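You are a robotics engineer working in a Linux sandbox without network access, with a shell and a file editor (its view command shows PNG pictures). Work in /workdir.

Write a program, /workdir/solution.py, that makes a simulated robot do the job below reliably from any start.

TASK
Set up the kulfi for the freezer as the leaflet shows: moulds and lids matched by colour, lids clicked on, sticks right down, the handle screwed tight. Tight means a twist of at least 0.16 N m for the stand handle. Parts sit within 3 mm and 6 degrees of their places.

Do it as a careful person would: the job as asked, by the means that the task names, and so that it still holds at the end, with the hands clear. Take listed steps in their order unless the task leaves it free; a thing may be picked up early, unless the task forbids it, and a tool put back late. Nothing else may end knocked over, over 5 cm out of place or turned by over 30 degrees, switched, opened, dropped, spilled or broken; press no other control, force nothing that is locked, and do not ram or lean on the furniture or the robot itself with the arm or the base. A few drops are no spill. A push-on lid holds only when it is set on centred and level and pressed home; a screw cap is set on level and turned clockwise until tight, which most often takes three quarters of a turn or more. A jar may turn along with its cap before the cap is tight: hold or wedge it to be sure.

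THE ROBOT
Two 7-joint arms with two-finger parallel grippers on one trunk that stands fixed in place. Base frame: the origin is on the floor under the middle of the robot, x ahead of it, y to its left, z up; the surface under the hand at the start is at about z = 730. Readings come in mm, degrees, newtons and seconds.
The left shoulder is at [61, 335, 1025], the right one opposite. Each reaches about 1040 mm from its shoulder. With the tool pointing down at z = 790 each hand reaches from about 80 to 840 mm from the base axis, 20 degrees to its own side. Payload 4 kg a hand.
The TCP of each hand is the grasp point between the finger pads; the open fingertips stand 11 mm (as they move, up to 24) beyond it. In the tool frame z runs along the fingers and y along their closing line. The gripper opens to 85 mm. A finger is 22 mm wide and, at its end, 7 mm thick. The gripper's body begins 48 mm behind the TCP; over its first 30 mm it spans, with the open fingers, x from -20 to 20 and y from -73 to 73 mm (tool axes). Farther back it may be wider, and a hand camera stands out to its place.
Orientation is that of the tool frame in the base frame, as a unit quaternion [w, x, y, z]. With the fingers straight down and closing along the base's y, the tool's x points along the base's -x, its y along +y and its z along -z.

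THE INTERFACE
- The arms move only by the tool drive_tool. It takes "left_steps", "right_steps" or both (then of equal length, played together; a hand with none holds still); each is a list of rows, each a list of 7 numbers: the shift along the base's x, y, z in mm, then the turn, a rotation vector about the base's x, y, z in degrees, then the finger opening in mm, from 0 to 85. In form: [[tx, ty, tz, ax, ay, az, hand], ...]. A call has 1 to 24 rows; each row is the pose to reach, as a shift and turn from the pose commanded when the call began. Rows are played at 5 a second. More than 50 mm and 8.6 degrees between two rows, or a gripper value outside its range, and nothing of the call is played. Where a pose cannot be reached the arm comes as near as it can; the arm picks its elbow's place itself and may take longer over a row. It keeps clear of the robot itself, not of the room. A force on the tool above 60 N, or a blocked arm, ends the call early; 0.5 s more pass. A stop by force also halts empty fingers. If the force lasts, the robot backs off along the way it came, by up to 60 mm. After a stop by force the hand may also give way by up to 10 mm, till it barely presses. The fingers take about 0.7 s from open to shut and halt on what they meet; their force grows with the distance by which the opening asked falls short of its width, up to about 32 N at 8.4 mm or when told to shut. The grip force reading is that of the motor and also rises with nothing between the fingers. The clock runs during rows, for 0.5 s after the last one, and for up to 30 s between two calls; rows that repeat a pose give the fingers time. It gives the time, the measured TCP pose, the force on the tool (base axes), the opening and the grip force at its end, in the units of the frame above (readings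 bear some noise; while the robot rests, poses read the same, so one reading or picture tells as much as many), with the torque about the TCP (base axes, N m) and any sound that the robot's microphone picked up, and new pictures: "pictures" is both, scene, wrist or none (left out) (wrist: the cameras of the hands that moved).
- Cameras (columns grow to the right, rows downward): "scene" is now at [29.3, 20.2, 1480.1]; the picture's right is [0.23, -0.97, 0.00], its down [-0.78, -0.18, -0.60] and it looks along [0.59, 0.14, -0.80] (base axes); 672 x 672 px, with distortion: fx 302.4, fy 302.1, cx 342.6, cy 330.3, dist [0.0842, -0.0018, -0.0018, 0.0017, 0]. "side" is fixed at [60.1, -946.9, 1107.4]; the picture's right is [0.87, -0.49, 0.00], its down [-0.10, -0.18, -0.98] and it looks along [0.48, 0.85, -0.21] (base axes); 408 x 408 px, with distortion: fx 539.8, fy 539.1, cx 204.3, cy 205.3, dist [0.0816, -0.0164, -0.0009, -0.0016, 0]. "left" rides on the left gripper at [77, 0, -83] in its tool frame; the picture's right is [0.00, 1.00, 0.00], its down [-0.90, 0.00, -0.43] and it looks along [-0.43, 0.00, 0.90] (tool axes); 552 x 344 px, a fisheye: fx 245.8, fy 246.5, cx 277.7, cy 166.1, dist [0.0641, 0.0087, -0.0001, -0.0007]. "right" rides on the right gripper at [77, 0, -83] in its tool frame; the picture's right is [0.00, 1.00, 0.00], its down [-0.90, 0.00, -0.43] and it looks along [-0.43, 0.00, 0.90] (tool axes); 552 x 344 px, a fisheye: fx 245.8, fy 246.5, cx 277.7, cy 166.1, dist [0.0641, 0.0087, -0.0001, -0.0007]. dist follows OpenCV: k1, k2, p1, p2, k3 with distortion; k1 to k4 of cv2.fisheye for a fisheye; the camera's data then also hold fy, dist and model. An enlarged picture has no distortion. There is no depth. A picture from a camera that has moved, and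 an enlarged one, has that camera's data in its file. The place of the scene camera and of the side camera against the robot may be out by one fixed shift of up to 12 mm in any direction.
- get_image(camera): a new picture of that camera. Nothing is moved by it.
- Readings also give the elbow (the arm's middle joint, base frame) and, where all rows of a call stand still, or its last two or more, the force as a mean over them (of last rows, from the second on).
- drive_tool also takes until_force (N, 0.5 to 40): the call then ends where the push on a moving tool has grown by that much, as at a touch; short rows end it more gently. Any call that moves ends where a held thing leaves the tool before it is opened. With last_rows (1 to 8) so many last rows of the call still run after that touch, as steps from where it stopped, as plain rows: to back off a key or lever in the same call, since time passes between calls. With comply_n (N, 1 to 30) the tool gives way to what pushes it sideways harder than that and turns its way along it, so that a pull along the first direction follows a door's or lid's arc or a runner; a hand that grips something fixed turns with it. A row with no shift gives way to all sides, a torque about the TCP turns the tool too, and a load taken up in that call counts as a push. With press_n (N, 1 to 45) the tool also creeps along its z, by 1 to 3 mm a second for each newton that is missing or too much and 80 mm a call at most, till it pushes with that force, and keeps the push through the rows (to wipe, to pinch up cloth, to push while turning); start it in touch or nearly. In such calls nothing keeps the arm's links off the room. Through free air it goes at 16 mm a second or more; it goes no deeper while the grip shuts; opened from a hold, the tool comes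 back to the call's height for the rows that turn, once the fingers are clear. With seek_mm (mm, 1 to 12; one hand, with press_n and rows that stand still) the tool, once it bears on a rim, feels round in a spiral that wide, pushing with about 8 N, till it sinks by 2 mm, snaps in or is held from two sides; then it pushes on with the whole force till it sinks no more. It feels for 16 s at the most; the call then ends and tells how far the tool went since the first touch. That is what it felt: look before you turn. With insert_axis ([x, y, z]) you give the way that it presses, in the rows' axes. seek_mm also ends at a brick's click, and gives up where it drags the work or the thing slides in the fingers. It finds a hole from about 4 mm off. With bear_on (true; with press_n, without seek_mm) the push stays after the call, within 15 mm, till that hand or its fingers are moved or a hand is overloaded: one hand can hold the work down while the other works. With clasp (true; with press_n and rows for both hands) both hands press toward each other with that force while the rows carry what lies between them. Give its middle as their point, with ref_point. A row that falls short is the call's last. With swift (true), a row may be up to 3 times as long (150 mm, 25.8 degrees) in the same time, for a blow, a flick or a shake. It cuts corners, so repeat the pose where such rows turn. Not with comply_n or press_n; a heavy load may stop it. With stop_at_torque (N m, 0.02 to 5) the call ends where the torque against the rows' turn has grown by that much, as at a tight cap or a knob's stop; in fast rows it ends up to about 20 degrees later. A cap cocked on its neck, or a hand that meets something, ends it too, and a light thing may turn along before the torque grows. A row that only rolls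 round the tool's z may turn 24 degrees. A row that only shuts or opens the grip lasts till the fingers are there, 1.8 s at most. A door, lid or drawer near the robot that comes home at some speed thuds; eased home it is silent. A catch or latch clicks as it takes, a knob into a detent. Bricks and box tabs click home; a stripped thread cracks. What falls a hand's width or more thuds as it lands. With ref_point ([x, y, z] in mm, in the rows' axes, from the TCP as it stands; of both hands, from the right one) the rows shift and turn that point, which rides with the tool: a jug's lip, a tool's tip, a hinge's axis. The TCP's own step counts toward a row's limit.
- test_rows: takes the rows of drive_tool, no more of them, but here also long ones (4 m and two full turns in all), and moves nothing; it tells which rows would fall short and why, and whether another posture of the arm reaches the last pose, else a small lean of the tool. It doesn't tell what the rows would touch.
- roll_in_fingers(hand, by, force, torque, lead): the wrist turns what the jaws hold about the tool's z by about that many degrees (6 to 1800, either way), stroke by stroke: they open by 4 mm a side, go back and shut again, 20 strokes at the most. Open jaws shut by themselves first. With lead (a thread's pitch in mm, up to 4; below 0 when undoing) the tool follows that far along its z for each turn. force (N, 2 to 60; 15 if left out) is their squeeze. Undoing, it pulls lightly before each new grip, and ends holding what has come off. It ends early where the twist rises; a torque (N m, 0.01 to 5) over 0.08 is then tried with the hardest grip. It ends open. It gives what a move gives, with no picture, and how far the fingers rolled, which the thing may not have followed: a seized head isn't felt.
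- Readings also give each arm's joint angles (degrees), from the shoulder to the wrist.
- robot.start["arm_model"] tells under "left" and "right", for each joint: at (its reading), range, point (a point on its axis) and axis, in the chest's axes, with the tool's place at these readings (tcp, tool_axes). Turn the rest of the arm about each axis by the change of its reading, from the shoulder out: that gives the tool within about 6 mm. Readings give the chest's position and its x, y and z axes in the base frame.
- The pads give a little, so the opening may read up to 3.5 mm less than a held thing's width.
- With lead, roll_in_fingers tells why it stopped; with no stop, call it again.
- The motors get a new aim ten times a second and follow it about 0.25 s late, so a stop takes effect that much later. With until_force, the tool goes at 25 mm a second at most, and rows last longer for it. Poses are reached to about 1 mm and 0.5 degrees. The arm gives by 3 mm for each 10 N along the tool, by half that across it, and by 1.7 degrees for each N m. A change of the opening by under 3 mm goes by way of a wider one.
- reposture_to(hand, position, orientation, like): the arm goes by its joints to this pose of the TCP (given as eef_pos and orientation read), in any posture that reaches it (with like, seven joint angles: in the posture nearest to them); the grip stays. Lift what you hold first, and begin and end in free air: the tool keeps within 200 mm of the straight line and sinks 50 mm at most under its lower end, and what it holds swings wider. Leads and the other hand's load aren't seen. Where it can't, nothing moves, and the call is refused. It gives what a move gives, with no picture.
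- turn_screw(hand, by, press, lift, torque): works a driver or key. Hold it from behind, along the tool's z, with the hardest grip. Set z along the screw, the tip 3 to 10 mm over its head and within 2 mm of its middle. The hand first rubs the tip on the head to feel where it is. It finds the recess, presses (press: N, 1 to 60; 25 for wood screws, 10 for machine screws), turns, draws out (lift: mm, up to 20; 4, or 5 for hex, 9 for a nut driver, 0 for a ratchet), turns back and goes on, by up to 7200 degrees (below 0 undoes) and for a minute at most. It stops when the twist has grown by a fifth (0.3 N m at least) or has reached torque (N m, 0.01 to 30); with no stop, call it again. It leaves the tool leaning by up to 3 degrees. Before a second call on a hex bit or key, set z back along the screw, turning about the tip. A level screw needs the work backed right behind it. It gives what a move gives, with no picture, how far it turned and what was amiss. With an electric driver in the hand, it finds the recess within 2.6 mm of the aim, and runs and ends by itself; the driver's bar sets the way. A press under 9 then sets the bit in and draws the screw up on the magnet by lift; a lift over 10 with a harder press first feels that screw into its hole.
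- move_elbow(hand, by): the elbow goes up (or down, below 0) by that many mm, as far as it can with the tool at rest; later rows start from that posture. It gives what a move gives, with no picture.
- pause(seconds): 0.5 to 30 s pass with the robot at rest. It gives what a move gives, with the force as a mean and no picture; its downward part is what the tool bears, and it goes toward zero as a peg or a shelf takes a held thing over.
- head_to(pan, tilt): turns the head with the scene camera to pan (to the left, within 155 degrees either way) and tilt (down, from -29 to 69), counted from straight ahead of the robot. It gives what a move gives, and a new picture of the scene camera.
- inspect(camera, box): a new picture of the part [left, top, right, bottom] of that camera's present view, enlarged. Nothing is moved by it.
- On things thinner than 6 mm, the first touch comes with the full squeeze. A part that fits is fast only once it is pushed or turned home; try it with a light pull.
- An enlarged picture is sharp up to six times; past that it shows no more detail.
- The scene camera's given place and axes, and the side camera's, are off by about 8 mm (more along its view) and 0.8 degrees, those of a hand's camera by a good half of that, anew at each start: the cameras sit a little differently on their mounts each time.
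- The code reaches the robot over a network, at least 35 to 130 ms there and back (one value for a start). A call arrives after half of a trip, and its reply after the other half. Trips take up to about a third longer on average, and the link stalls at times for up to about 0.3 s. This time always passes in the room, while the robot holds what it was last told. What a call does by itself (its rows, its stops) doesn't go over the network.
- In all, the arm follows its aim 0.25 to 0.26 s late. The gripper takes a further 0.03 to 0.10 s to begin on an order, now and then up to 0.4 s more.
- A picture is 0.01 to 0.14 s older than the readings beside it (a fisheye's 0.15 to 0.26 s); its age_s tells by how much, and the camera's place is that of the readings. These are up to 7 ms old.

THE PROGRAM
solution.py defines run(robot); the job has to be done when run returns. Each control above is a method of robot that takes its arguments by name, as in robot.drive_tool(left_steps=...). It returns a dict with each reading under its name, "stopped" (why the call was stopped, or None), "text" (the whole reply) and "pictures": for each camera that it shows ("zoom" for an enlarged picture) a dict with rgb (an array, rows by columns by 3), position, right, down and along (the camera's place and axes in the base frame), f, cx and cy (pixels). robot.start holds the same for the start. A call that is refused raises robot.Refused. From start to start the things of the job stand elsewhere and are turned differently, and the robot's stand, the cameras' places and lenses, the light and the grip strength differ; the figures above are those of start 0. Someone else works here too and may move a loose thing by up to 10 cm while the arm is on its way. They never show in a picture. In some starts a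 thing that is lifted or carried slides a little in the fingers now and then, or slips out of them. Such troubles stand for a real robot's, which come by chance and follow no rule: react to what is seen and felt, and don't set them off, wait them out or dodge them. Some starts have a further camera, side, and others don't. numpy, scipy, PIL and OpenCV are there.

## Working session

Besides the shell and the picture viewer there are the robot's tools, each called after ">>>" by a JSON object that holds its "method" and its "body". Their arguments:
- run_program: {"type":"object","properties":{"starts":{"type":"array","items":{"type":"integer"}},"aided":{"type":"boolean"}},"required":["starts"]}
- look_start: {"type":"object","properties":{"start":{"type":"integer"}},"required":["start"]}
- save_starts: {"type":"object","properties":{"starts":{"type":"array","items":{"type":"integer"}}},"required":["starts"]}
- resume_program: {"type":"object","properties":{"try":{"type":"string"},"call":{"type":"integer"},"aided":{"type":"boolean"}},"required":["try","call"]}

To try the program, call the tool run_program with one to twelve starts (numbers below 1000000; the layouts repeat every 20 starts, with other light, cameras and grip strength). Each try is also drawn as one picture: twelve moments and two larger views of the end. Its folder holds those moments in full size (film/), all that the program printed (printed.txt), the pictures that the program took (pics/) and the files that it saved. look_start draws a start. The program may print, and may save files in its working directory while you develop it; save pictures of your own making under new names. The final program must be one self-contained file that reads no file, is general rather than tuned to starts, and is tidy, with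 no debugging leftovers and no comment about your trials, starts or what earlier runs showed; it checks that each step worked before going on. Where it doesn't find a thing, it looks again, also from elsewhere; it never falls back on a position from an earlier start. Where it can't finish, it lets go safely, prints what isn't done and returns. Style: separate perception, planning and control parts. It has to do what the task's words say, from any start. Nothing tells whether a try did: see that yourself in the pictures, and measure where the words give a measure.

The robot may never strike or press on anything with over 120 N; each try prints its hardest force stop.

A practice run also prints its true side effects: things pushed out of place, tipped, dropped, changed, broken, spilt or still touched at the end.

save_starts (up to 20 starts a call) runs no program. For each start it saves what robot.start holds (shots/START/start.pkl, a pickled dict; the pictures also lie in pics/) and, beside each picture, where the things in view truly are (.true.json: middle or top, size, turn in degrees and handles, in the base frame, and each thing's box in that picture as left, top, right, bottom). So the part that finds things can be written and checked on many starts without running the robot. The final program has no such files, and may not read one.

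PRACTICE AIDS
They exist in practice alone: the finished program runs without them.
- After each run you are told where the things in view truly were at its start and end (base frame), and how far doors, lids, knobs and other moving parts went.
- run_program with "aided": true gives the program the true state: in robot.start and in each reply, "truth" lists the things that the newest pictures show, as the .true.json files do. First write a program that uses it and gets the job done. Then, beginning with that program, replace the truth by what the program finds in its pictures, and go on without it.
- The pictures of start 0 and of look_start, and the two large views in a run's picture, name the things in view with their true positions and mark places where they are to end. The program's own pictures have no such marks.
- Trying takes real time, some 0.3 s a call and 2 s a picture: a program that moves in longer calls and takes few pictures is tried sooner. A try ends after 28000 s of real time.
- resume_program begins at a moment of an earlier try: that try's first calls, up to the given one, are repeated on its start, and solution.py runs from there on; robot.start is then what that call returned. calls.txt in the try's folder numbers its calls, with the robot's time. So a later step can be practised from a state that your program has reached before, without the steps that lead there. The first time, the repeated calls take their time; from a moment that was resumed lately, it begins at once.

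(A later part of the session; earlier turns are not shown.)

```bash
cd /workdir/dev; cat src/10_head.py src/20_perception.py
```

```text
"""Sets up the kulfi moulds for the freezer: moulds, lids, sticks, then the handle.

Lengths are in mm, angles in degrees and forces in N, in the base frame unless said otherwise.
A pose of a hand is the array (x, y, z, yaw, lean, roll): at yaw 0 its camera is on the far
side, and lean tips the fingers from straight down toward the camera's side.
"""
from dataclasses import dataclass, field, replace

import cv2
import numpy as np
from scipy.optimize import least_squares, linear_sum_assignment
from scipy.spatial.transform import Rotation

# ======================================================================================
# The parts and the gripper
# ======================================================================================

TABLE = 730.0
UP = np.array([0.0, 0.0, 1.0])
COLOURS = ("green", "orange", "pink")           # round the stand, anticlockwise, twice
SIDES = ("left", "right")
STEPS = ("mould", "lid", "stick", "handle")     # in the leaflet's order

# Every part is round. Its section is a polygon of (radius, height), anticlockwise.
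SECTIONS = {kind: np.array(corners, float) for kind, corners in {
    "base": [(0, 0), (90, 0), (90, 4), (0, 4)],
    "ring": [(18.5, 0), (25.9, 0), (25.9, 4.9), (19.5, 4.9)],
    "mould": [(0, 0), (12.7, 0), (20.7, 88), (0, 88)],
    "filling": [(0, 85), (19, 85), (19, 86), (0, 86)],
    "lid": [(0, 0), (24, 0), (24, 11), (7.8, 14), (7.8, 19), (0, 19)],
    "stick": [(0, 0), (2.1, 0.6), (3, 2.5), (3, 122.5), (2.1, 124.4), (0, 125)],
    "handle": [(0, 0), (11, 0), (11, 22), (7, 30), (7, 98), (15.4, 100), (15.4, 118), (0, 118)],
}.items()}
SLOT_RADIUS = 63.0                              # from the stand's middle to a ring's
STUD_TOP = 68.0                                 # heights are above the table
RACK_HEIGHT = 30.0
RACK_FLOOR = 5.0
SEATS = {"ring": 50.6, "mould": 5.0, "lid": 82.8, "stick": 30.0, "handle": 55.0}


class Trouble(Exception):
    """A step did not work out."""


def unit(vector):
    return vector / np.maximum(np.linalg.norm(vector, axis=-1, keepdims=True), 1e-9)


def bearing(degrees):
    return np.array([np.cos(np.radians(degrees)), np.sin(np.radians(degrees)), 0.0])


def turn_by(rotation_vector):
    return Rotation.from_rotvec(rotation_vector, degrees=True).as_matrix()


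def apart(a, b):
    """Distance between two points as seen from above."""
    return float(np.hypot(a[0] - b[0], a[1] - b[1]))


def tool_axes(pose):
    """The tool's axes, as columns."""
    angles = [pose[3], -pose[4], pose[5]]
    return Rotation.from_euler("ZYX", angles, degrees=True).as_matrix() * [1, -1, -1]


@dataclass(eq=False)
class Part:
    kind: str
    colour: str
    foot: np.ndarray
    axes: np.ndarray = field(default_factory=lambda: np.eye(3))
    score: float = 0.0

    @property
    def axis(self):
        return self.axes[:, 2]

    @property
    def radius(self):
        return SECTIONS[self.kind][:, 0].max()

    @property
    def length(self):
        return SECTIONS[self.kind][:, 1].max()

    @property
    def tilt(self):
        return float(np.degrees(np.arccos(np.clip(self.axis[2], -1, 1))))

    @property
    def name(self):
        return f"{self.colour} {self.kind}" if self.colour in COLOURS else self.kind

    def at(self, height):
        return self.foot + height * self.axis

    def moved(self, shift, rotation=np.eye(3), pivot=np.zeros(3)):
        foot = pivot + rotation @ (self.foot - pivot) + shift
        return replace(self, foot=foot, axes=rotation @ self.axes)

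    def contains(self, points):
        section = SECTIONS[self.kind]
        height = (points - self.foot) @ self.axis
        radius = np.linalg.norm(points - self.foot - height[..., None] * self.axis, axis=-1)
        outer = np.interp(height, section[1:-1, 1], section[1:-1, 0], left=-1, right=-1)
        return (radius < outer) & (radius >= section[0, 0])


@dataclass
class Stand:
    middle: np.ndarray
    yaw: float
    slots: list = field(default_factory=lambda: [[] for _ in range(6)])     # the kinds in each
    has_handle: bool = False

    def seat(self, kind, slot):
        """A part in its place."""
        if kind == "handle":
            return Part(kind, "white", self.middle + SEATS[kind] * UP)
        foot = self.middle + SLOT_RADIUS * bearing(self.yaw + 60 * slot) + SEATS[kind] * UP
        return Part(kind, "straw" if kind == "stick" else COLOURS[slot % 3], foot)

    def frame(self):
        return [Part("base", "white", self.middle)] + [self.seat("ring", k) for k in range(6)]

    def contents(self):
        parts = [self.seat(kind, k) for k in range(6) for kind in self.slots[k]]
        return parts + [self.seat("handle", None)] * self.has_handle

    def vacancies(self, kind):
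        """The slots that still lack a part of this kind."""
        if kind == "handle":
            return [] if self.has_handle else [None]
        return [slot for slot in range(6) if kind not in self.slots[slot]]

    def follow(self, base):
        """Takes over the place of the base, as fitted from frame()."""
        self.middle = base.foot
        self.yaw += float(np.degrees(np.arctan2(base.axes[1, 0], base.axes[0, 0])))


def fingertip(gap):
    """How far the fingertips stand beyond the TCP at this opening."""
    return float(np.interp(gap, [0, 30, 48, 60, 85], [23.9, 23.4, 21.1, 18.9, 10.8]))


def gripper_boxes(gap):
    """The gripper and the wrist as boxes (low corner, high corner) in the tool frame."""
    tip, inner = fingertip(gap), gap / 2
    finger = [(11, inner, inner + 7.5, tip - 38, tip),
              (11, inner + 7.5, inner + 13, tip - 38, tip - 18),
              (11, inner + 13, inner + 20, tip - 38, tip - 28),
              (14, inner, inner + 30, tip - 46, tip - 38),
              (20, inner, max(inner + 32, 55), -78, tip - 46)]
    boxes = [((-x, y0, z0), (x, y1, z1)) for x, y0, y1, z0, z1 in finger]
    boxes += [((-x, -y1, z0), (x, -y0, z1)) for x, y0, y1, z0, z1 in finger]
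    boxes += [((-38, -42, -140), (38, 42, -62)), ((-46, -46, -350), (46, 46, -140)),
              ((38, -25, -115), (100, 25, -68)), ((46, -45, -178), (85, 45, -138))]
    return np.array(boxes, float)


# ======================================================================================
# Perception: parts are found by laying their outlines over the hand cameras' pictures
# ======================================================================================

def tint(rgb, colour):
    """How strongly each pixel shows a colour; a step of one is a clear edge."""
    red, green, blue = np.moveaxis(rgb, -1, 0)
    total = red + green + blue + 20
    if colour == "pink":
        return (red + blue - 2 * green) / total / 0.2
    if colour == "green":
        return (2 * green - red - blue) / total / 0.2
    if colour == "orange":
        return np.minimum(red - blue, 2.5 * (green - blue)) / total / 0.17
    if colour == "straw":
        return np.minimum(1.6 * green - blue - 0.6 * red, 4 * (red - green)) / total / 0.05
    return np.log(np.minimum(green, 1.3 * blue) + 15) / 0.3


def sample(image, pixels):
    flat = np.asarray(pixels, np.float32).reshape(-1, pixels.shape[-2], 2)
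    values = cv2.remap(image, flat, None, cv2.INTER_LINEAR, borderMode=cv2.BORDER_REPLICATE)
    return values.reshape(pixels.shape[:-1] + image.shape[2:])


class Camera:
    """A hand's camera: its lens, its given place on the tool, and the error of that place."""

    def __init__(self, picture, pose):
        axes = tool_axes(pose)
        self.lens = picture
        self.offset = (picture["position"] - pose[:3]) @ axes
        self.axes = np.array([picture["right"], picture["down"], picture["along"]]) @ axes
        self.error = np.zeros(6)                # shift and turn, in the camera's own axes

    def box_round(self, pose, centre, radius):
        """The square of the fisheye picture that shows a ball."""
        ray = self.axes @ ((centre - pose[:3]) @ tool_axes(pose) - self.offset)
        angle = np.arctan2(np.hypot(*ray[:2]), ray[2])
        bent = angle * (1 + np.polyval([*self.lens["dist"][::-1], 0], angle ** 2))
        middle = self.lens["f"] * bent * unit(ray[:2]) + [self.lens["cx"], self.lens["cy"]]
        size = np.array(self.lens["rgb"].shape[1::-1]) - 1
        half = min(self.lens["f"] * np.arctan(radius / np.linalg.norm(ray)), size.min() / 2)
        middle = np.clip(middle, half, size - half)
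        return [int(edge) for edge in (*(middle - half), *(middle + half))]


class View:
    """An enlarged picture of a hand's camera, with the hand's state when it was taken."""

    def __init__(self, picture, camera, pose, gap):
        self.picture, self.camera, self.pose, self.gap = picture, camera, pose, gap
        self.rgb = cv2.GaussianBlur(picture["rgb"].astype(np.float32), (0, 0), 0.6)
        self.tints = {}

    def tint(self, colour):
        if colour not in self.tints:
            self.tints[colour] = tint(self.rgb, colour).astype(np.float32)
        return self.tints[colour]

    def optics(self, error=None):
        """The camera's true place, and the matrix that takes a ray to a pixel."""
        error = self.camera.error if error is None else error
        picture = self.picture
        axes = np.array([picture["right"], picture["down"], picture["along"]])
        lens = np.array([[picture["f"], 0, picture["cx"]], [0, picture["f"], picture["cy"]], UP])
        return picture["position"] + error[:3] @ axes, lens @ turn_by(error[3:]).T @ axes

    @property
    def eye(self):
        return self.optics()[0]

    def project(self, points, error=None):
        eye, matrix = self.optics(error)
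        rays = (points - eye) @ matrix.T
        return rays[..., :2] / np.maximum(rays[..., 2:], 1.0)

    def in_frame(self, pixels):
        return ((pixels > 3) & (pixels < np.array(self.rgb.shape[1::-1]) - 4)).all(-1)

    def behind_fingers(self, points):
        axes = tool_axes(self.pose)
        eye = (self.eye - self.pose[:3]) @ axes
        rays = (points - self.eye) @ axes + 1e-9
        fingers = gripper_boxes(self.gap)[:10] + np.array([-1.0, 1.0])[:, None] * [1.2, 0.3, 1.2]
        times = (fingers - eye)[None] / rays[:, None, None]
        enter, leave = times.min(2).max(2), times.max(2).min(2)
        return ((enter < leave) & (enter < 1.02) & (leave > 0)).any(1)


def silhouette(part, eye, spacing):
    """Points where rays from the eye graze the part, and the outward direction at each."""
    section = SECTIONS[part.kind]
    sides = np.roll(section, -1, 0) - section
    normals = unit(sides[:, ::-1] * [1, -1])
    local = (eye - part.foot) @ part.axes
    distance, azimuth = max(np.hypot(*local[:2]), 1e-6), np.arctan2(local[1], local[0])
    rows = []                                   # radius, height, angle, normal in the section
    for i, (radius, height) in enumerate(section):
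        before, after = normals[i - 1], normals[i]
        if radius > 0 and before[0] * after[1] > before[1] * after[0]:
            count = max(8, int(2 * np.pi * radius / spacing))
            angle = np.linspace(0, 2 * np.pi, count, endpoint=False)
            ray = np.c_[distance * np.cos(angle - azimuth) - radius, np.full(count, local[2] - height)]
            normal = unit(np.abs(ray @ after)[:, None] * before + np.abs(ray @ before)[:, None] * after)
            rim = np.c_[np.tile((radius, height), (count, 1)), angle, normal]
            rows.append(rim[(ray @ before > 0) != (ray @ after > 0)])
        if after[0] > 1e-6:
            cosine = (radius - after[1] * (local[2] - height) / after[0]) / distance
            ray = unit(np.array([np.sqrt(max(distance ** 2 - radius ** 2, 0)), local[2] - height]))
            count = int(np.linalg.norm(sides[i]) * max(ray[0], 0.3) / spacing + 0.5)
            for sign in (-1, 1) if abs(cosine) < 1 and count else ():
                line = section[i] + np.outer((np.arange(count) + 0.5) / count, sides[i])
                rows.append(np.c_[line, np.tile((azimuth + sign * np.arccos(cosine), *after), (count, 1))])
    radius, height, angle, outward, upward = np.concatenate(rows).T
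    cos, sin = np.cos(angle), np.sin(angle)
    points = np.c_[radius * cos, radius * sin, height] @ part.axes.T + part.foot
    return points, np.c_[outward * cos, outward * sin, upward] @ part.axes.T


def outline(part, eye, spacing, others=(), floor=-np.inf):
    """The silhouette, less what is hidden and what stands against its own colour."""
    points, normals = silhouette(part, eye, spacing)
    steps = np.r_[-90:-20:5, -20:20:1.5, 20:120:4]
    rays = (points + 0.8 * normals)[:, None] + unit(eye - points)[:, None] * steps[:, None]
    keep = points[:, 2] > floor
    for other in (part, *others):
        span = steps > (-np.inf if other.colour == part.colour else 0)
        keep &= ~other.contains(rays[:, span]).any(1)
    return points[keep], normals[keep]


def scan(view, part, shifts, reach, others=(), floor=-np.inf):
    """For each shift of the part, how much of its outline shows (nan where out of sight).

    reach is how far inside and outside of the outline the colours are compared.
    """
    eye, matrix = view.optics()
    points, normals = outline(part, eye, min(5.0, part.radius), others, floor)
    seen = view.in_frame(view.project(points)) & ~view.behind_fingers(points)
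    if seen.sum() < max(6, 0.4 * len(points)):
        return np.full(len(shifts), np.nan)
    moves = (shifts @ matrix.T).astype(np.float32)[:, None]
    levels = []
    for offset in (-reach, -min(reach, 0.7), reach):
        rays = ((points + offset * normals - eye)[seen] @ matrix.T).astype(np.float32) + moves
        levels.append(sample(view.tint(part.colour), rays[..., :2] / rays[..., 2:]))
    contrast = np.clip(np.maximum(levels[0], levels[1]) - levels[2], -0.3, 1)
    rightward = normals[seen] @ np.cross(part.axis, eye - part.foot) > 0
    halves = [contrast[:, half].mean(1) for half in (rightward, ~rightward) if half.any()]
    return 0.5 * contrast.mean(1) + 0.5 * np.min(halves, 0)


def find_edges(view, colour, points, normals, window):
    """Looks across an outline for the part's edge: pixels, directions, and which were found."""
    pixels = view.project(points)
    along = view.project(points + 0.01 * np.cross(normals, unit(points - view.eye))) - pixels
    across = unit(along[:, ::-1] * [1, -1])
    across *= np.sign(((view.project(points + 0.01 * normals) - pixels) * across).sum(1))[:, None]
    offsets = np.arange(-window - 3, window + 3.1, 0.5)
    lines = pixels[:, None] + across[:, None] * offsets[:, None]
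    rgb, level = sample(view.rgb, lines), sample(view.tint(colour), lines)
    jump = np.linalg.norm(rgb[:, :-6] - rgb[:, 6:], axis=2) / (rgb[:, :-6] + rgb[:, 6:] + 40).mean(2)
    strength = level[:, :-6] - level[:, 6:] + jump * (2.0 if colour in COLOURS else 5.0)
    if colour == "white":
        strength = np.maximum(strength, jump * 6.0)
    offsets, strength = offsets[6:-6], strength[:, 3:-3]
    best = (strength * (1 - 0.4 * (offsets / window) ** 2)).argmax(1)
    slope = np.linalg.norm(rgb[:, 2:] - rgb[:, :-2], axis=2) ** 2
    near = np.take_along_axis(slope, best[:, None] + np.arange(2, 9), 1) + 1e-6
    place = offsets[best] + near @ np.linspace(-1.5, 1.5, 7) / near.sum(1)
    return pixels + across * place[:, None], across, strength.max(1) > 0.45


def fit(views, parts, freedom, others=(), floor=-np.inf, pivot=None, calibrate=False,
        windows=(8, 4, 2.5)):
    """Moves the parts, as one body, till their outlines lie on the pictures' edges.

    Each row of freedom is a way in which they may move, as a shift and a turn about the pivot
    of the size to be expected. With calibrate the camera's error is fitted too. Returns the
    parts, each scored by the share of its visible outline that lies on an edge.
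    """
    pivot = parts[0].foot if pivot is None else pivot
    camera, count = views[0].camera, len(freedom)
    values = np.zeros(count + 6 * calibrate)

    def motion(x):
        twist = x[:count] @ freedom
        return twist[:3], turn_by(twist[3:])

    def misses(x, marks):
        shift, rotation = motion(x)
        error = camera.error + x[count:] * [6, 6, 10, 1, 1, 1] if calibrate else None
        return [((view.project((points - pivot) @ rotation.T + pivot + shift, error) - edges)
                 * across).sum(1) for view, _, points, edges, across in marks]

    for window in windows:
        shift, rotation = motion(values)
        placed = [part.moved(shift, rotation, pivot) for part in parts]
        marks, expected = [], np.zeros(len(parts))
        for view in views:
            for i, part in enumerate(placed):
                rest = [other for other in (*placed, *others) if other is not part]
                points, normals = outline(part, view.eye, min(1.5, part.radius / 3), rest, floor)
                seen = view.in_frame(view.project(points)) & ~view.behind_fingers(points)
                if seen.any():
                    edges, across, found = find_edges(view, part.colour, points[seen], normals[seen], window)
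                    home = (points[seen] - pivot - shift) @ rotation + pivot
                    marks.append((view, i, home[found], edges[found], across[found]))
                    expected[i] += seen.sum()
        if not marks:
            return [replace(part, score=0.0) for part in parts]
        scale = window / 4

        def residuals(x):
            miss = np.concatenate(misses(x, marks)) / scale
            return np.r_[np.sign(miss) * np.sqrt(np.log1p(miss ** 2)), 2 * x]

        values = least_squares(residuals, values, max_nfev=15).x
        if calibrate:
            camera.error = camera.error + values[count:] * [6, 6, 10, 1, 1, 1]
            values[count:] = 0
    hits = np.zeros(len(parts))
    for (view, i, *_), miss in zip(marks, misses(values, marks)):
        pixel_size = np.linalg.norm(parts[i].foot - view.eye) / view.picture["f"]
        slack = 1.0 if parts[i].kind == "handle" else 0.35
        hits[i] += (np.abs(miss) < max(1.2, slack / pixel_size)).sum()
    return [replace(part.moved(*motion(values), pivot), score=hit / max(total, 25))
            for part, hit, total in zip(parts, hits, expected)]


def freedom_of(*sizes, axes=np.eye(3)):
    """Shifts along and turns about the given axes, of these six sizes (0: not free)."""
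    ways = np.kron(np.eye(2), axes.T) * np.array(sizes, float)[:, None]
    return ways[np.array(sizes) > 0]


def grid(xs, ys):
    return np.stack([*np.meshgrid(xs, ys, indexing="ij"), np.zeros((len(xs), len(ys)))], -1)


def score_map(views, part, places, floor=-np.inf):
    """How well the part would explain the pictures at each place of a grid."""
    total, weight = np.zeros(places.shape[:2]), np.full(places.shape[:2], 0.2)
    step = places[1, 0, 0] - places[0, 0, 0]
    size = int(50 / step)
    for i in range(0, places.shape[0], size):
        for j in range(0, places.shape[1], size):
            tile = np.s_[i:i + size, j:j + size]
            middle = places[tile].mean((0, 1))
            shifts = (places[tile] - middle).reshape(-1, 3)
            here = part.moved(middle)
            for view in views:
                if view.in_frame(view.project(here.at(0.8 * part.length))):
                    scores = scan(view, here, shifts, min(step, 2.6), floor=floor)
                    if np.isfinite(scores[0]):
                        total[tile] += scores.reshape(total[tile].shape)
                        weight[tile] += 1
    return total / weight


def peaks(scores, places, least, spacing):
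    """The best places of a score map, best first."""
    scores, found = scores.copy(), []
    while scores.max() > least and len(found) < 20:
        best = np.unravel_index(scores.argmax(), scores.shape)
        found.append((places[best], scores[best]))
        scores[np.linalg.norm(places - places[best], axis=-1) < spacing] = 0
    return found


def hidden_below(part):
    """The height under which a standing part may be hidden by a rack."""
    return TABLE + RACK_HEIGHT + 2 if part.kind in ("mould", "stick", "handle") else -np.inf


def fit_standing(views, part, others=()):
    """Fits a part that stands on the table or in a rack."""
    rise, tilt = {"mould": (3, 0), "lid": (0.5, 0), "stick": (1, 2), "handle": (2, 1)}[part.kind]
    return fit(views, [part], freedom_of(4, 4, rise, tilt, tilt, 0), others, hidden_below(part),
               pivot=part.at(part.length), windows=(6, 4, 2.5))[0]


def find_stand(views, stand, places):
    """Searches a grid of places, at every turn, for the six rings or what stands in them."""
    tops = [stand.seat((["ring"] + kinds[:2])[-1], slot) for slot, kinds in enumerate(stand.slots)]
    tops = [replace(top, foot=top.foot * UP) for top in tops]
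    step = places[1, 0, 0] - places[0, 0, 0]
    best = (0.0, None, 0.0)
    for view in views:
        maps = {name: cv2.dilate(score_map([view], top, places, floor=top.at(top.length - 25)[2]),
                                 np.ones((3, 3)))
                for name, top in {top.name: top for top in tops}.items()}
        for yaw in range(0, 360, 3):
            offsets = [np.round(SLOT_RADIUS * bearing(yaw + 60 * k)[:2] / step) for k in range(6)]
            total = np.mean([np.roll(maps[top.name], -offset.astype(int), (0, 1))
                             for top, offset in zip(tops, offsets)], 0)
            total = cv2.GaussianBlur(total, (0, 0), 0.8)
            if total.max() > best[0]:
                best = (total.max(), places[np.unravel_index(total.argmax(), total.shape)], yaw)
    if best[0] < 0.45:
        raise Trouble("the stand is not in sight")
    stand.middle, stand.yaw = best[1] + TABLE * UP, float(best[2])


def fit_stand(views, stand, others=(), calibrate=False, windows=(12, 6, 3, 2.5)):
    """Fits the stand's base and rings, and takes the result over if it is a good one."""
    frame = fit(views, stand.frame(), freedom_of(5, 5, 0, 0, 0, 4), [*stand.contents(), *others],
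                calibrate=calibrate, windows=windows)
    scores = sorted(part.score for part in frame)
    if np.mean(scores[-3:]) < 0.5:
        return False
    stand.follow(frame[0])
    return True


def find_standing(views, stand, board, places):
    """The parts that the stand still lacks, as far as they stand on the table or in the racks."""
    wanted = [stand.seat(kind, slot).name for kind in STEPS for slot in stand.vacancies(kind)]
    found = []

    def take(part, scores, least):
        fitted = []
        for place, score in peaks(scores, places, least, max(2 * part.radius, 22)):
            here = part.moved(place)
            taken = np.r_[columns_of([*found, stand.frame()[0]])[:, :3], board[:, :3]]
            if (np.hypot(*(taken[:, :2] - place[:2]).T) > taken[:, 2] + part.radius - 14).all():
                here = fit_standing(views, here, [*found, *stand.frame(), *stand.contents()])
                fitted.append(replace(here, score=(here.score + score) / 2))
        fitted.sort(key=lambda other: -other.score)
        found.extend(other for other in fitted[:wanted.count(part.name)] if other.score > least + 0.15)

    for lid in (Part("lid", colour, TABLE * UP) for colour in COLOURS):
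        if lid.name in wanted:
            take(lid, score_map(views, lid, places), 0.55)
    foot = (TABLE + RACK_FLOOR / 2) * UP
    if stand.vacancies("mould"):
        filled = score_map(views, Part("filling", "white", foot), places)
        moulds = [Part("mould", colour, foot) for colour in COLOURS]
        walls = [cv2.dilate(score_map(views, mould, places, hidden_below(mould)), np.ones((3, 3)))
                 for mould in moulds]
        for mould, wall in zip(moulds, walls):
            take(mould, (wall >= np.max(walls, 0)) * (0.6 * filled + 0.4 * wall), 0.52)
    handle = Part("handle", "white", foot)
    take(handle, score_map(views, handle, places, hidden_below(handle)), 0.45)
    stick = Part("stick", "straw", (TABLE + RACK_FLOOR) * UP)
    take(stick, score_map(views, stick, places, TABLE + 70), 0.4)
    return found


def find_board(views, stand, places):
    """The leaflet, as upright columns (x, y, radius, top): a wide pale area that leans back."""
    lightest = np.full(places.shape[:2], np.inf)
    for view in views:
        pixels = view.project(places + TABLE * UP)
        level = np.where(view.in_frame(pixels), sample(view.tint("white"), pixels), np.nan)
        ahead = places[..., 0] > stand.middle[0] - SLOT_RADIUS
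        lightest = np.fmin(lightest, level - np.nanpercentile(level[ahead], 25))
    pale = (lightest > 1.2) & np.isfinite(lightest) & (places[..., 0] > stand.middle[0])
    pale &= np.linalg.norm((places - stand.middle)[..., :2], axis=-1) > 105
    step = places[1, 0, 0] - places[0, 0, 0]
    count, labels, stats, _ = cv2.connectedComponentsWithStats(pale.astype(np.uint8))
    if count < 2 or stats[1:, cv2.CC_STAT_AREA].max() * step ** 2 < 10000:
        return np.zeros((0, 4))
    board = labels == 1 + stats[1:, cv2.CC_STAT_AREA].argmax()
    board = np.maximum.accumulate(board, 0)
    depth = np.cumsum(board, 0) * step
    every = np.s_[::int(15 / step), ::int(15 / step)]
    keep = board[every] & (depth[every] < 150)
    tops = TABLE + np.minimum(20 + 2.4 * depth[every][keep], 280)
    return np.c_[places[every][keep][:, :2], np.full(len(tops), 11.0), tops]


def find_near(view, part, others, floor=-np.inf, radius=10):
    """Shifts a part to the best match within a few mm, as a start for a fit."""
    span = np.arange(-radius, radius + 0.1)
    shifts = grid(span, span).reshape(-1, 3)
    scores = scan(view, part, shifts, 1.5, others, floor)
    if not np.isfinite(scores[0]):
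        return part
    return part.moved(shifts[np.argmax(scores - 0.005 * np.linalg.norm(shifts, axis=1))])


def find_held(view, part, grip_point, others):
    """The pose of a part in the fingers, which may have slid or swung round the grip."""
    axes = tool_axes(view.pose)
    span = np.arange(-12, 12.1, 1.2)
    shifts = grid(span, span).reshape(-1, 3) @ axes[:, [0, 2, 1]].T
    best = (-np.inf, part)
    step = min(5.0, 130 / part.length)
    for swing in step * np.arange(-int(25 / step), int(25 / step) + 1):
        swung = part.moved(0, turn_by(swing * axes[:, 1]), grip_point)
        scores = scan(view, swung, shifts, 1.5, others)
        scores = np.nan_to_num(scores) - 0.008 * np.linalg.norm(shifts, axis=1) - 0.005 * abs(swing)
        if scores.max() > best[0]:
            best = (scores.max(), swung.moved(shifts[scores.argmax()]))
    return fit([view], [best[1]], freedom_of(3, 2, 3, 1.5, 4, 0, axes=axes), others,
               pivot=grip_point, windows=(8, 5, 3, 2.5))[0]
```

```bash
cd /workdir/dev; cat src/30_planning.py src/40_control.py
```

```text
# ======================================================================================
# Planning: which hand, which grip and which way, clear of everything that was seen
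# ======================================================================================

WRIST = 309.5                                   # from the TCP back to the wrist joint
REACH = 727.0                                   # from the shoulder to the wrist joint


@dataclass(frozen=True)
class Grip:
    height: float                               # of the grip, above the part's foot
    depth: float                                # of the grip, beyond the TCP
    width: float                                # the opening that is read with the part held
    wide: float                                 # the opening for coming down over the part
    loose: float                                # the opening for letting go
    entry: float                                # how far above its seat the part first meets it
    standoff: float                             # how far back the hand stands to see the seat
    ceiling: float                              # the TCP's greatest height on the way


GRIPS = {"mould": Grip(86, 4, 39.5, 58, 50, 51, 45, TABLE + 220),
         "lid": Grip(6.5, 0, 48, 62, 55, 10.5, 60, TABLE + 160),
         "stick": Grip(113, 10, 5.7, 22, 16, 72, 0, TABLE + 298),
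         "handle": Grip(109, 12, 30.6, 48, 44, 13, 0, TABLE + 296)}


def grip_offset(kind, lean):
    """Where the grip lies in the tool frame. A lid is taken with the pads' lowest corner."""
    grip = GRIPS[kind]
    if kind != "lid":
        return np.array([0.0, 0.0, grip.depth])
    across = -7 * min(1.0, lean / 35)
    below = grip.height - 2.0 - (11 + across) * np.sin(np.radians(lean))
    return np.array([across, 0.0, fingertip(grip.width) - below / np.cos(np.radians(lean))])


def grip_pose(part, yaw, lean):
    pose = np.array([0, 0, 0, yaw, lean, 0.0])
    pose[:3] = part.at(GRIPS[part.kind].height) - tool_axes(pose) @ grip_offset(part.kind, lean)
    return pose


def shifted(pose, shift):
    return pose + np.r_[shift, 0, 0, 0]


def at_height(pose, height):
    return np.r_[pose[:2], height, pose[3:]]


def pose_from(position, axes, near_yaw):
    yaw, pitch, roll = Rotation.from_matrix(axes * [1, -1, -1]).as_euler("ZYX", degrees=True)
    return np.r_[position, near_yaw + (yaw - near_yaw + 180) % 360 - 180, -pitch, roll]


def heading(shoulder, point):
    return float(np.degrees(np.arctan2(point[1] - shoulder[1], point[0] - shoulder[0])))


def stretch(shoulder, pose):
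    return float(np.linalg.norm(pose[:3] - WRIST * tool_axes(pose)[:, 2] - shoulder))


def gripper_points(gap):
    """Points on the faces of the gripper's boxes, in the tool frame."""
    points = []
    for low, high in gripper_boxes(gap):
        spacing = 7 if high[2] > -30 else 16
        counts = np.ceil((high - low) / spacing).astype(int) + 1
        cells = np.stack(np.meshgrid(*map(np.linspace, low, high, counts)), -1).reshape(-1, 3)
        points.append(cells[((cells == low) | (cells == high)).any(1)])
    return np.concatenate(points)


def columns_of(parts):
    """Upright columns (x, y, radius, top) that enclose the parts and their racks."""
    columns = []
    for part in parts:
        if part.tilt > 10:
            columns += [(*part.at(h)[:2], part.radius + 2, part.at(h)[2] + part.radius)
                        for h in np.linspace(0, part.length, 9)]
        elif part.kind == "lid":
            columns += [(*part.foot[:2], part.radius, part.foot[2] + 12),
                        (*part.foot[:2], 9, part.foot[2] + part.length)]
        else:
            top = part.at(part.length)
            columns.append((*top[:2], part.radius + apart(top, part.foot) / 2, top[2]))
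            if part.kind == "stick":
                columns.append((*part.foot[:2], 27, TABLE + RACK_HEIGHT))
    return np.array(columns).reshape(-1, 4)


def gaps_to(points, columns):
    """How far each point is beside and above each of the columns that are near."""
    low, high = points.min(0) - 60, points.max(0) + 60
    near = columns[((columns[:, :2] + columns[:, 2:3] > low[:2])
                    & (columns[:, :2] - columns[:, 2:3] < high[:2])).all(1)]
    beside = np.hypot(points[:, :1] - near[:, 0], points[:, 1:2] - near[:, 1]) - near[:, 2]
    return beside, points[:, 2:] - near[:, 3]


def clearance(pose, body, columns):
    """The least distance of the tool's points from the columns, at this pose and above it."""
    points = body @ tool_axes(pose).T + pose[:3]
    points = points[points[:, 2] < columns[:, 3].max() + 30]
    return float(np.maximum(*gaps_to(points, columns)).min(initial=30)) if len(points) else 30.0


def ways_to_grip(shoulders, part, gap, columns):
    """{(side, lean): (cost, pose)}: the best turn of the hand for each lean that will do."""
    body, ways = gripper_points(gap), {}
    for side, shoulder in shoulders.items():
        for lean in range(0, 56, 5):
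            best = (np.inf, None)
            for turn in sorted(range(-90, 91, 10), key=abs):
                pose = grip_pose(part, heading(shoulder, part.foot) + turn, lean)
                reach = max(stretch(shoulder, at_height(pose, height))
                            for height in (pose[2], GRIPS[part.kind].ceiling))
                cost = 0.03 * abs(turn) + 0.1 * max(0.0, reach - 690)
                if reach < REACH and cost < best[0]:
                    room = clearance(pose, body, columns)
                    cost += 0.12 * max(0.0, 12 - room) ** 2
                    if room > 0.5 and cost < best[0]:
                        best = (cost, pose)
            if best[1] is not None:
                ways[side, lean] = best
    return ways


def screw_stroke(shoulder, handle, lean):
    """The widest stroke in which the hand can turn the handle at this lean (0: none)."""
    ahead = heading(shoulder, handle.foot)
    for stroke in (180, 120, 90, 60):
        ends = [grip_pose(handle, ahead + side * stroke / 2, lean) for side in (-1, 1)]
        if max(stretch(shoulder, shifted(pose, 6 * UP)) for pose in ends) < REACH - 15:
            return stroke
    return 0


@dataclass
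class Transfer:
    cost: float
    side: str
    part: Part
    slot: int
    take: np.ndarray
    put: np.ndarray


def plan_transfer(shoulders, stand, kind, parts, columns_without, busy_side):
    """Pairs the parts with the empty places, and returns the easiest transfer of them."""
    grip, slots = GRIPS[kind], stand.vacancies(kind)
    seats = [stand.seat(kind, slot) for slot in slots]
    takes = [ways_to_grip(shoulders, part, grip.wide, columns_without(part)) for part in parts]
    puts = [ways_to_grip(shoulders, seat, grip.loose, columns_without(None)) for seat in seats]
    costs, transfers = np.full((len(parts), len(seats)), 1e3), {}
    for i, j in np.ndindex(costs.shape):
        for side, lean in takes[i].keys() & puts[j].keys() if parts[i].name == seats[j].name else ():
            cost = 0.15 * abs(lean - 15) + 0.01 * max(0, lean - 25) ** 2 + 1.5 * (side != busy_side)
            if kind == "handle":
                cost += 0.15 * lean + 900 / (screw_stroke(shoulders[side], seats[j], lean) + 0.1)
            (first, take), (second, put) = takes[i][side, lean], puts[j][side, lean]
            if cost + first + second < costs[i, j]:
                costs[i, j] = cost + first + second
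                transfers[i, j] = Transfer(costs[i, j], side, parts[i], slots[j], take, put)
    chosen = [transfers[pair] for pair in zip(*linear_sum_assignment(costs)) if pair in transfers]
    return min(chosen, key=lambda transfer: transfer.cost, default=None)


def clear_height(pose, body, columns):
    """The TCP's least height at which the tool's points pass well over all that is near."""
    points = body @ tool_axes(pose).T + pose[:3] * [1, 1, 0]
    points = points[points[:, 2] < 170]
    beside, above = gaps_to(points, columns)
    return 15 + max(TABLE + RACK_HEIGHT - points[:, 2].min(), -above[beside < 12].min(initial=np.inf))


def plan_way(start, goal, body, columns):
    """Waypoints to a pose: up as far as need be, across, and straight down."""
    nearer, farther = sorted((start, goal), key=lambda pose: pose[0])
    ways = []
    for corners in ([start, goal], [start, np.r_[nearer[0], farther[1:]], goal]):
        height = max(clear_height(pose, body, columns) for a, b in zip(corners, corners[1:])
                     for pose in np.linspace(a, b, int(apart(a, b) / 15 + abs(b - a)[3:].max() / 8) + 2))
        way = [at_height(pose, max(pose[2], height)) for pose in corners]
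        ways.append((height + 40 * len(corners), way + [goal]))
    return min(ways, key=lambda way: way[0])[1]


def upright_pose(pose, load, foot):
    """The pose next to the given one that stands the load upright with its foot at a point."""
    axes = tool_axes(pose)
    axis = axes @ load.axis
    axes = turn_by(unit(np.cross(axis, UP)) * np.degrees(np.arccos(np.clip(axis[2], -1, 1)))) @ axes
    return pose_from(foot - axes @ load.foot, axes, pose[3])


def plan_look(shoulder, camera, target, distance, lean, spin):
    """A pose that has the target in the picture, leaning out farther if the reach needs it."""
    sight = camera.axes[2] - 0.14 * camera.axes[1]
    for lean in range(lean, 66, 5):
        axes = tool_axes([0, 0, 0, heading(shoulder, target), lean, 0]) @ turn_by(-spin * UP)
        position = target - axes @ (camera.offset + distance * unit(sight))
        pose = pose_from(position, axes, 0.0)
        if stretch(shoulder, pose) < REACH - 25 and position[2] > TABLE + 190:
            return pose
    return None


# ======================================================================================
# Control: one hand
# ======================================================================================

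class Slipped(Trouble):
    """What the hand held is gone."""


class Hand:
    def __init__(self, robot, side, readings):
        self.robot, self.side, self.readings = robot, side, readings
        model = robot.start["arm_model"][side]
        chest = np.array(readings["chest axes"]).T
        self.shoulder = readings["chest position"] + chest @ model["point"][1]
        self.yaw = 0.0
        self.yaw = self.pose[3]
        middle_yaw = self.yaw - model["at"][6] * np.sign(model["axis"][6][2])
        self.yaw -= 360 * round(middle_yaw / 360)           # keeps the last joint off its ends
        self.camera = Camera(robot.start["pictures"][side], self.pose)
        self.opening = min(self.read("finger_gap"), 85.0)
        self.load = None                                    # the part held, in the tool frame
        self.parked = False

    def read(self, name):
        return np.array(self.readings[f"{self.side}_{name}"], float)

    @property
    def pose(self):
        axes = Rotation.from_quat(np.roll(self.read("orientation"), -1)).as_matrix()
        return pose_from(self.read("eef_pos"), axes, self.yaw)

    @property
    def held(self):
        pose = self.pose
        return self.load.moved(pose[:3], tool_axes(pose))

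    @held.setter
    def held(self, part):
        pose = self.pose
        self.load = part.moved(-pose[:3], tool_axes(pose).T, pose[:3])

    def body(self):
        """Points on the gripper and on its load, in the tool frame."""
        if self.load is None:
            return gripper_points(self.opening)
        rims = [self.load.at(height) + self.load.radius * self.load.axes @ bearing(angle)
                for height in np.linspace(0, self.load.length, 6) for angle in range(0, 360, 30)]
        return np.r_[gripper_points(GRIPS[self.load.kind].width), rims]

    def drive(self, poses, **options):
        """Plays up to 24 poses as one call, and returns the reply."""
        now = self.pose
        back = tool_axes(now).T
        rows = [[*(pose[:3] - now[:3]), *Rotation.from_matrix(tool_axes(pose) @ back).as_rotvec(True),
                 self.opening] for pose in poses]
        reply = self.robot.drive_tool(**{f"{self.side}_steps": np.array(rows).tolist()}, **options)
        self.readings.update(reply)
        self.parked = False
        self.yaw = min(poses, key=lambda pose: abs((pose[3] - self.pose[3] + 180) % 360 - 180))[3]
        if self.load is not None and self.read("finger_gap") < GRIPS[self.load.kind].width - 4:
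            lost, self.load = self.held, None
            raise Slipped(f"the {lost.name} slipped out of the {self.side} hand")
        return reply

    def follow(self, waypoints, step=45.0, turn=7.5, rest=0, **options):
        """Goes through the waypoints in straight lines. Returns why it stopped short, if it did."""
        poses, last = [], self.pose
        for pose in waypoints:
            change = pose - last
            length = max(np.linalg.norm(change[:3]) / step, np.linalg.norm(change[3:]) / turn)
            if length > 0.02 or pose is waypoints[-1]:
                poses += list(np.linspace(last, pose, int(length) + 2)[1:])
                last = pose
        poses += poses[-1:] * rest
        for first in range(0, len(poses), 24):
            piece = poses[first:first + 24]
            stopped = self.drive(piece, **options)["stopped"]
            miss = np.abs(piece[-1] - self.pose)
            if stopped or miss[:3].max() > 4 or miss[3:].max() > 3:
                return stopped or "out of reach"
        return None

    def go(self, *waypoints, **options):
        stopped = self.follow(waypoints, **options)
        if stopped:
            raise Trouble(f"the {self.side} hand was stopped: {stopped}")

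    def trim(self, pose, tolerance):
        """Corrects what the last move fell short by."""
        for _ in range(4):
            if apart(pose, self.pose) < tolerance:
                break
            self.drive([pose, pose])

    def set_fingers(self, opening):
        self.opening = opening
        if opening > 0:
            self.load = None
        self.drive([self.pose])

    def press(self, force, rows=8, **options):
        """Presses straight down. Returns whether something was heard to snap in."""
        reply = self.drive([self.pose] * rows, press_n=force, insert_axis=[0, 0, -1], **options)
        return any(sound in str(reply.get("heard", "")) for sound in ("snap", "click"))

    def look(self, centre=None, radius=0.0, size=280):
        """An enlarged picture of a ball, or else of a square of this size from the far edge."""
        middle = int(self.camera.lens["cx"])
        box = [middle - size // 2, 0, middle + size // 2, size]
        if centre is not None:
            box = self.camera.box_round(self.pose, centre, radius)
        picture = self.robot.inspect(camera=self.side, box=box)["pictures"]["zoom"]
        return View(picture, self.camera, self.pose, float(self.read("finger_gap")))
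```

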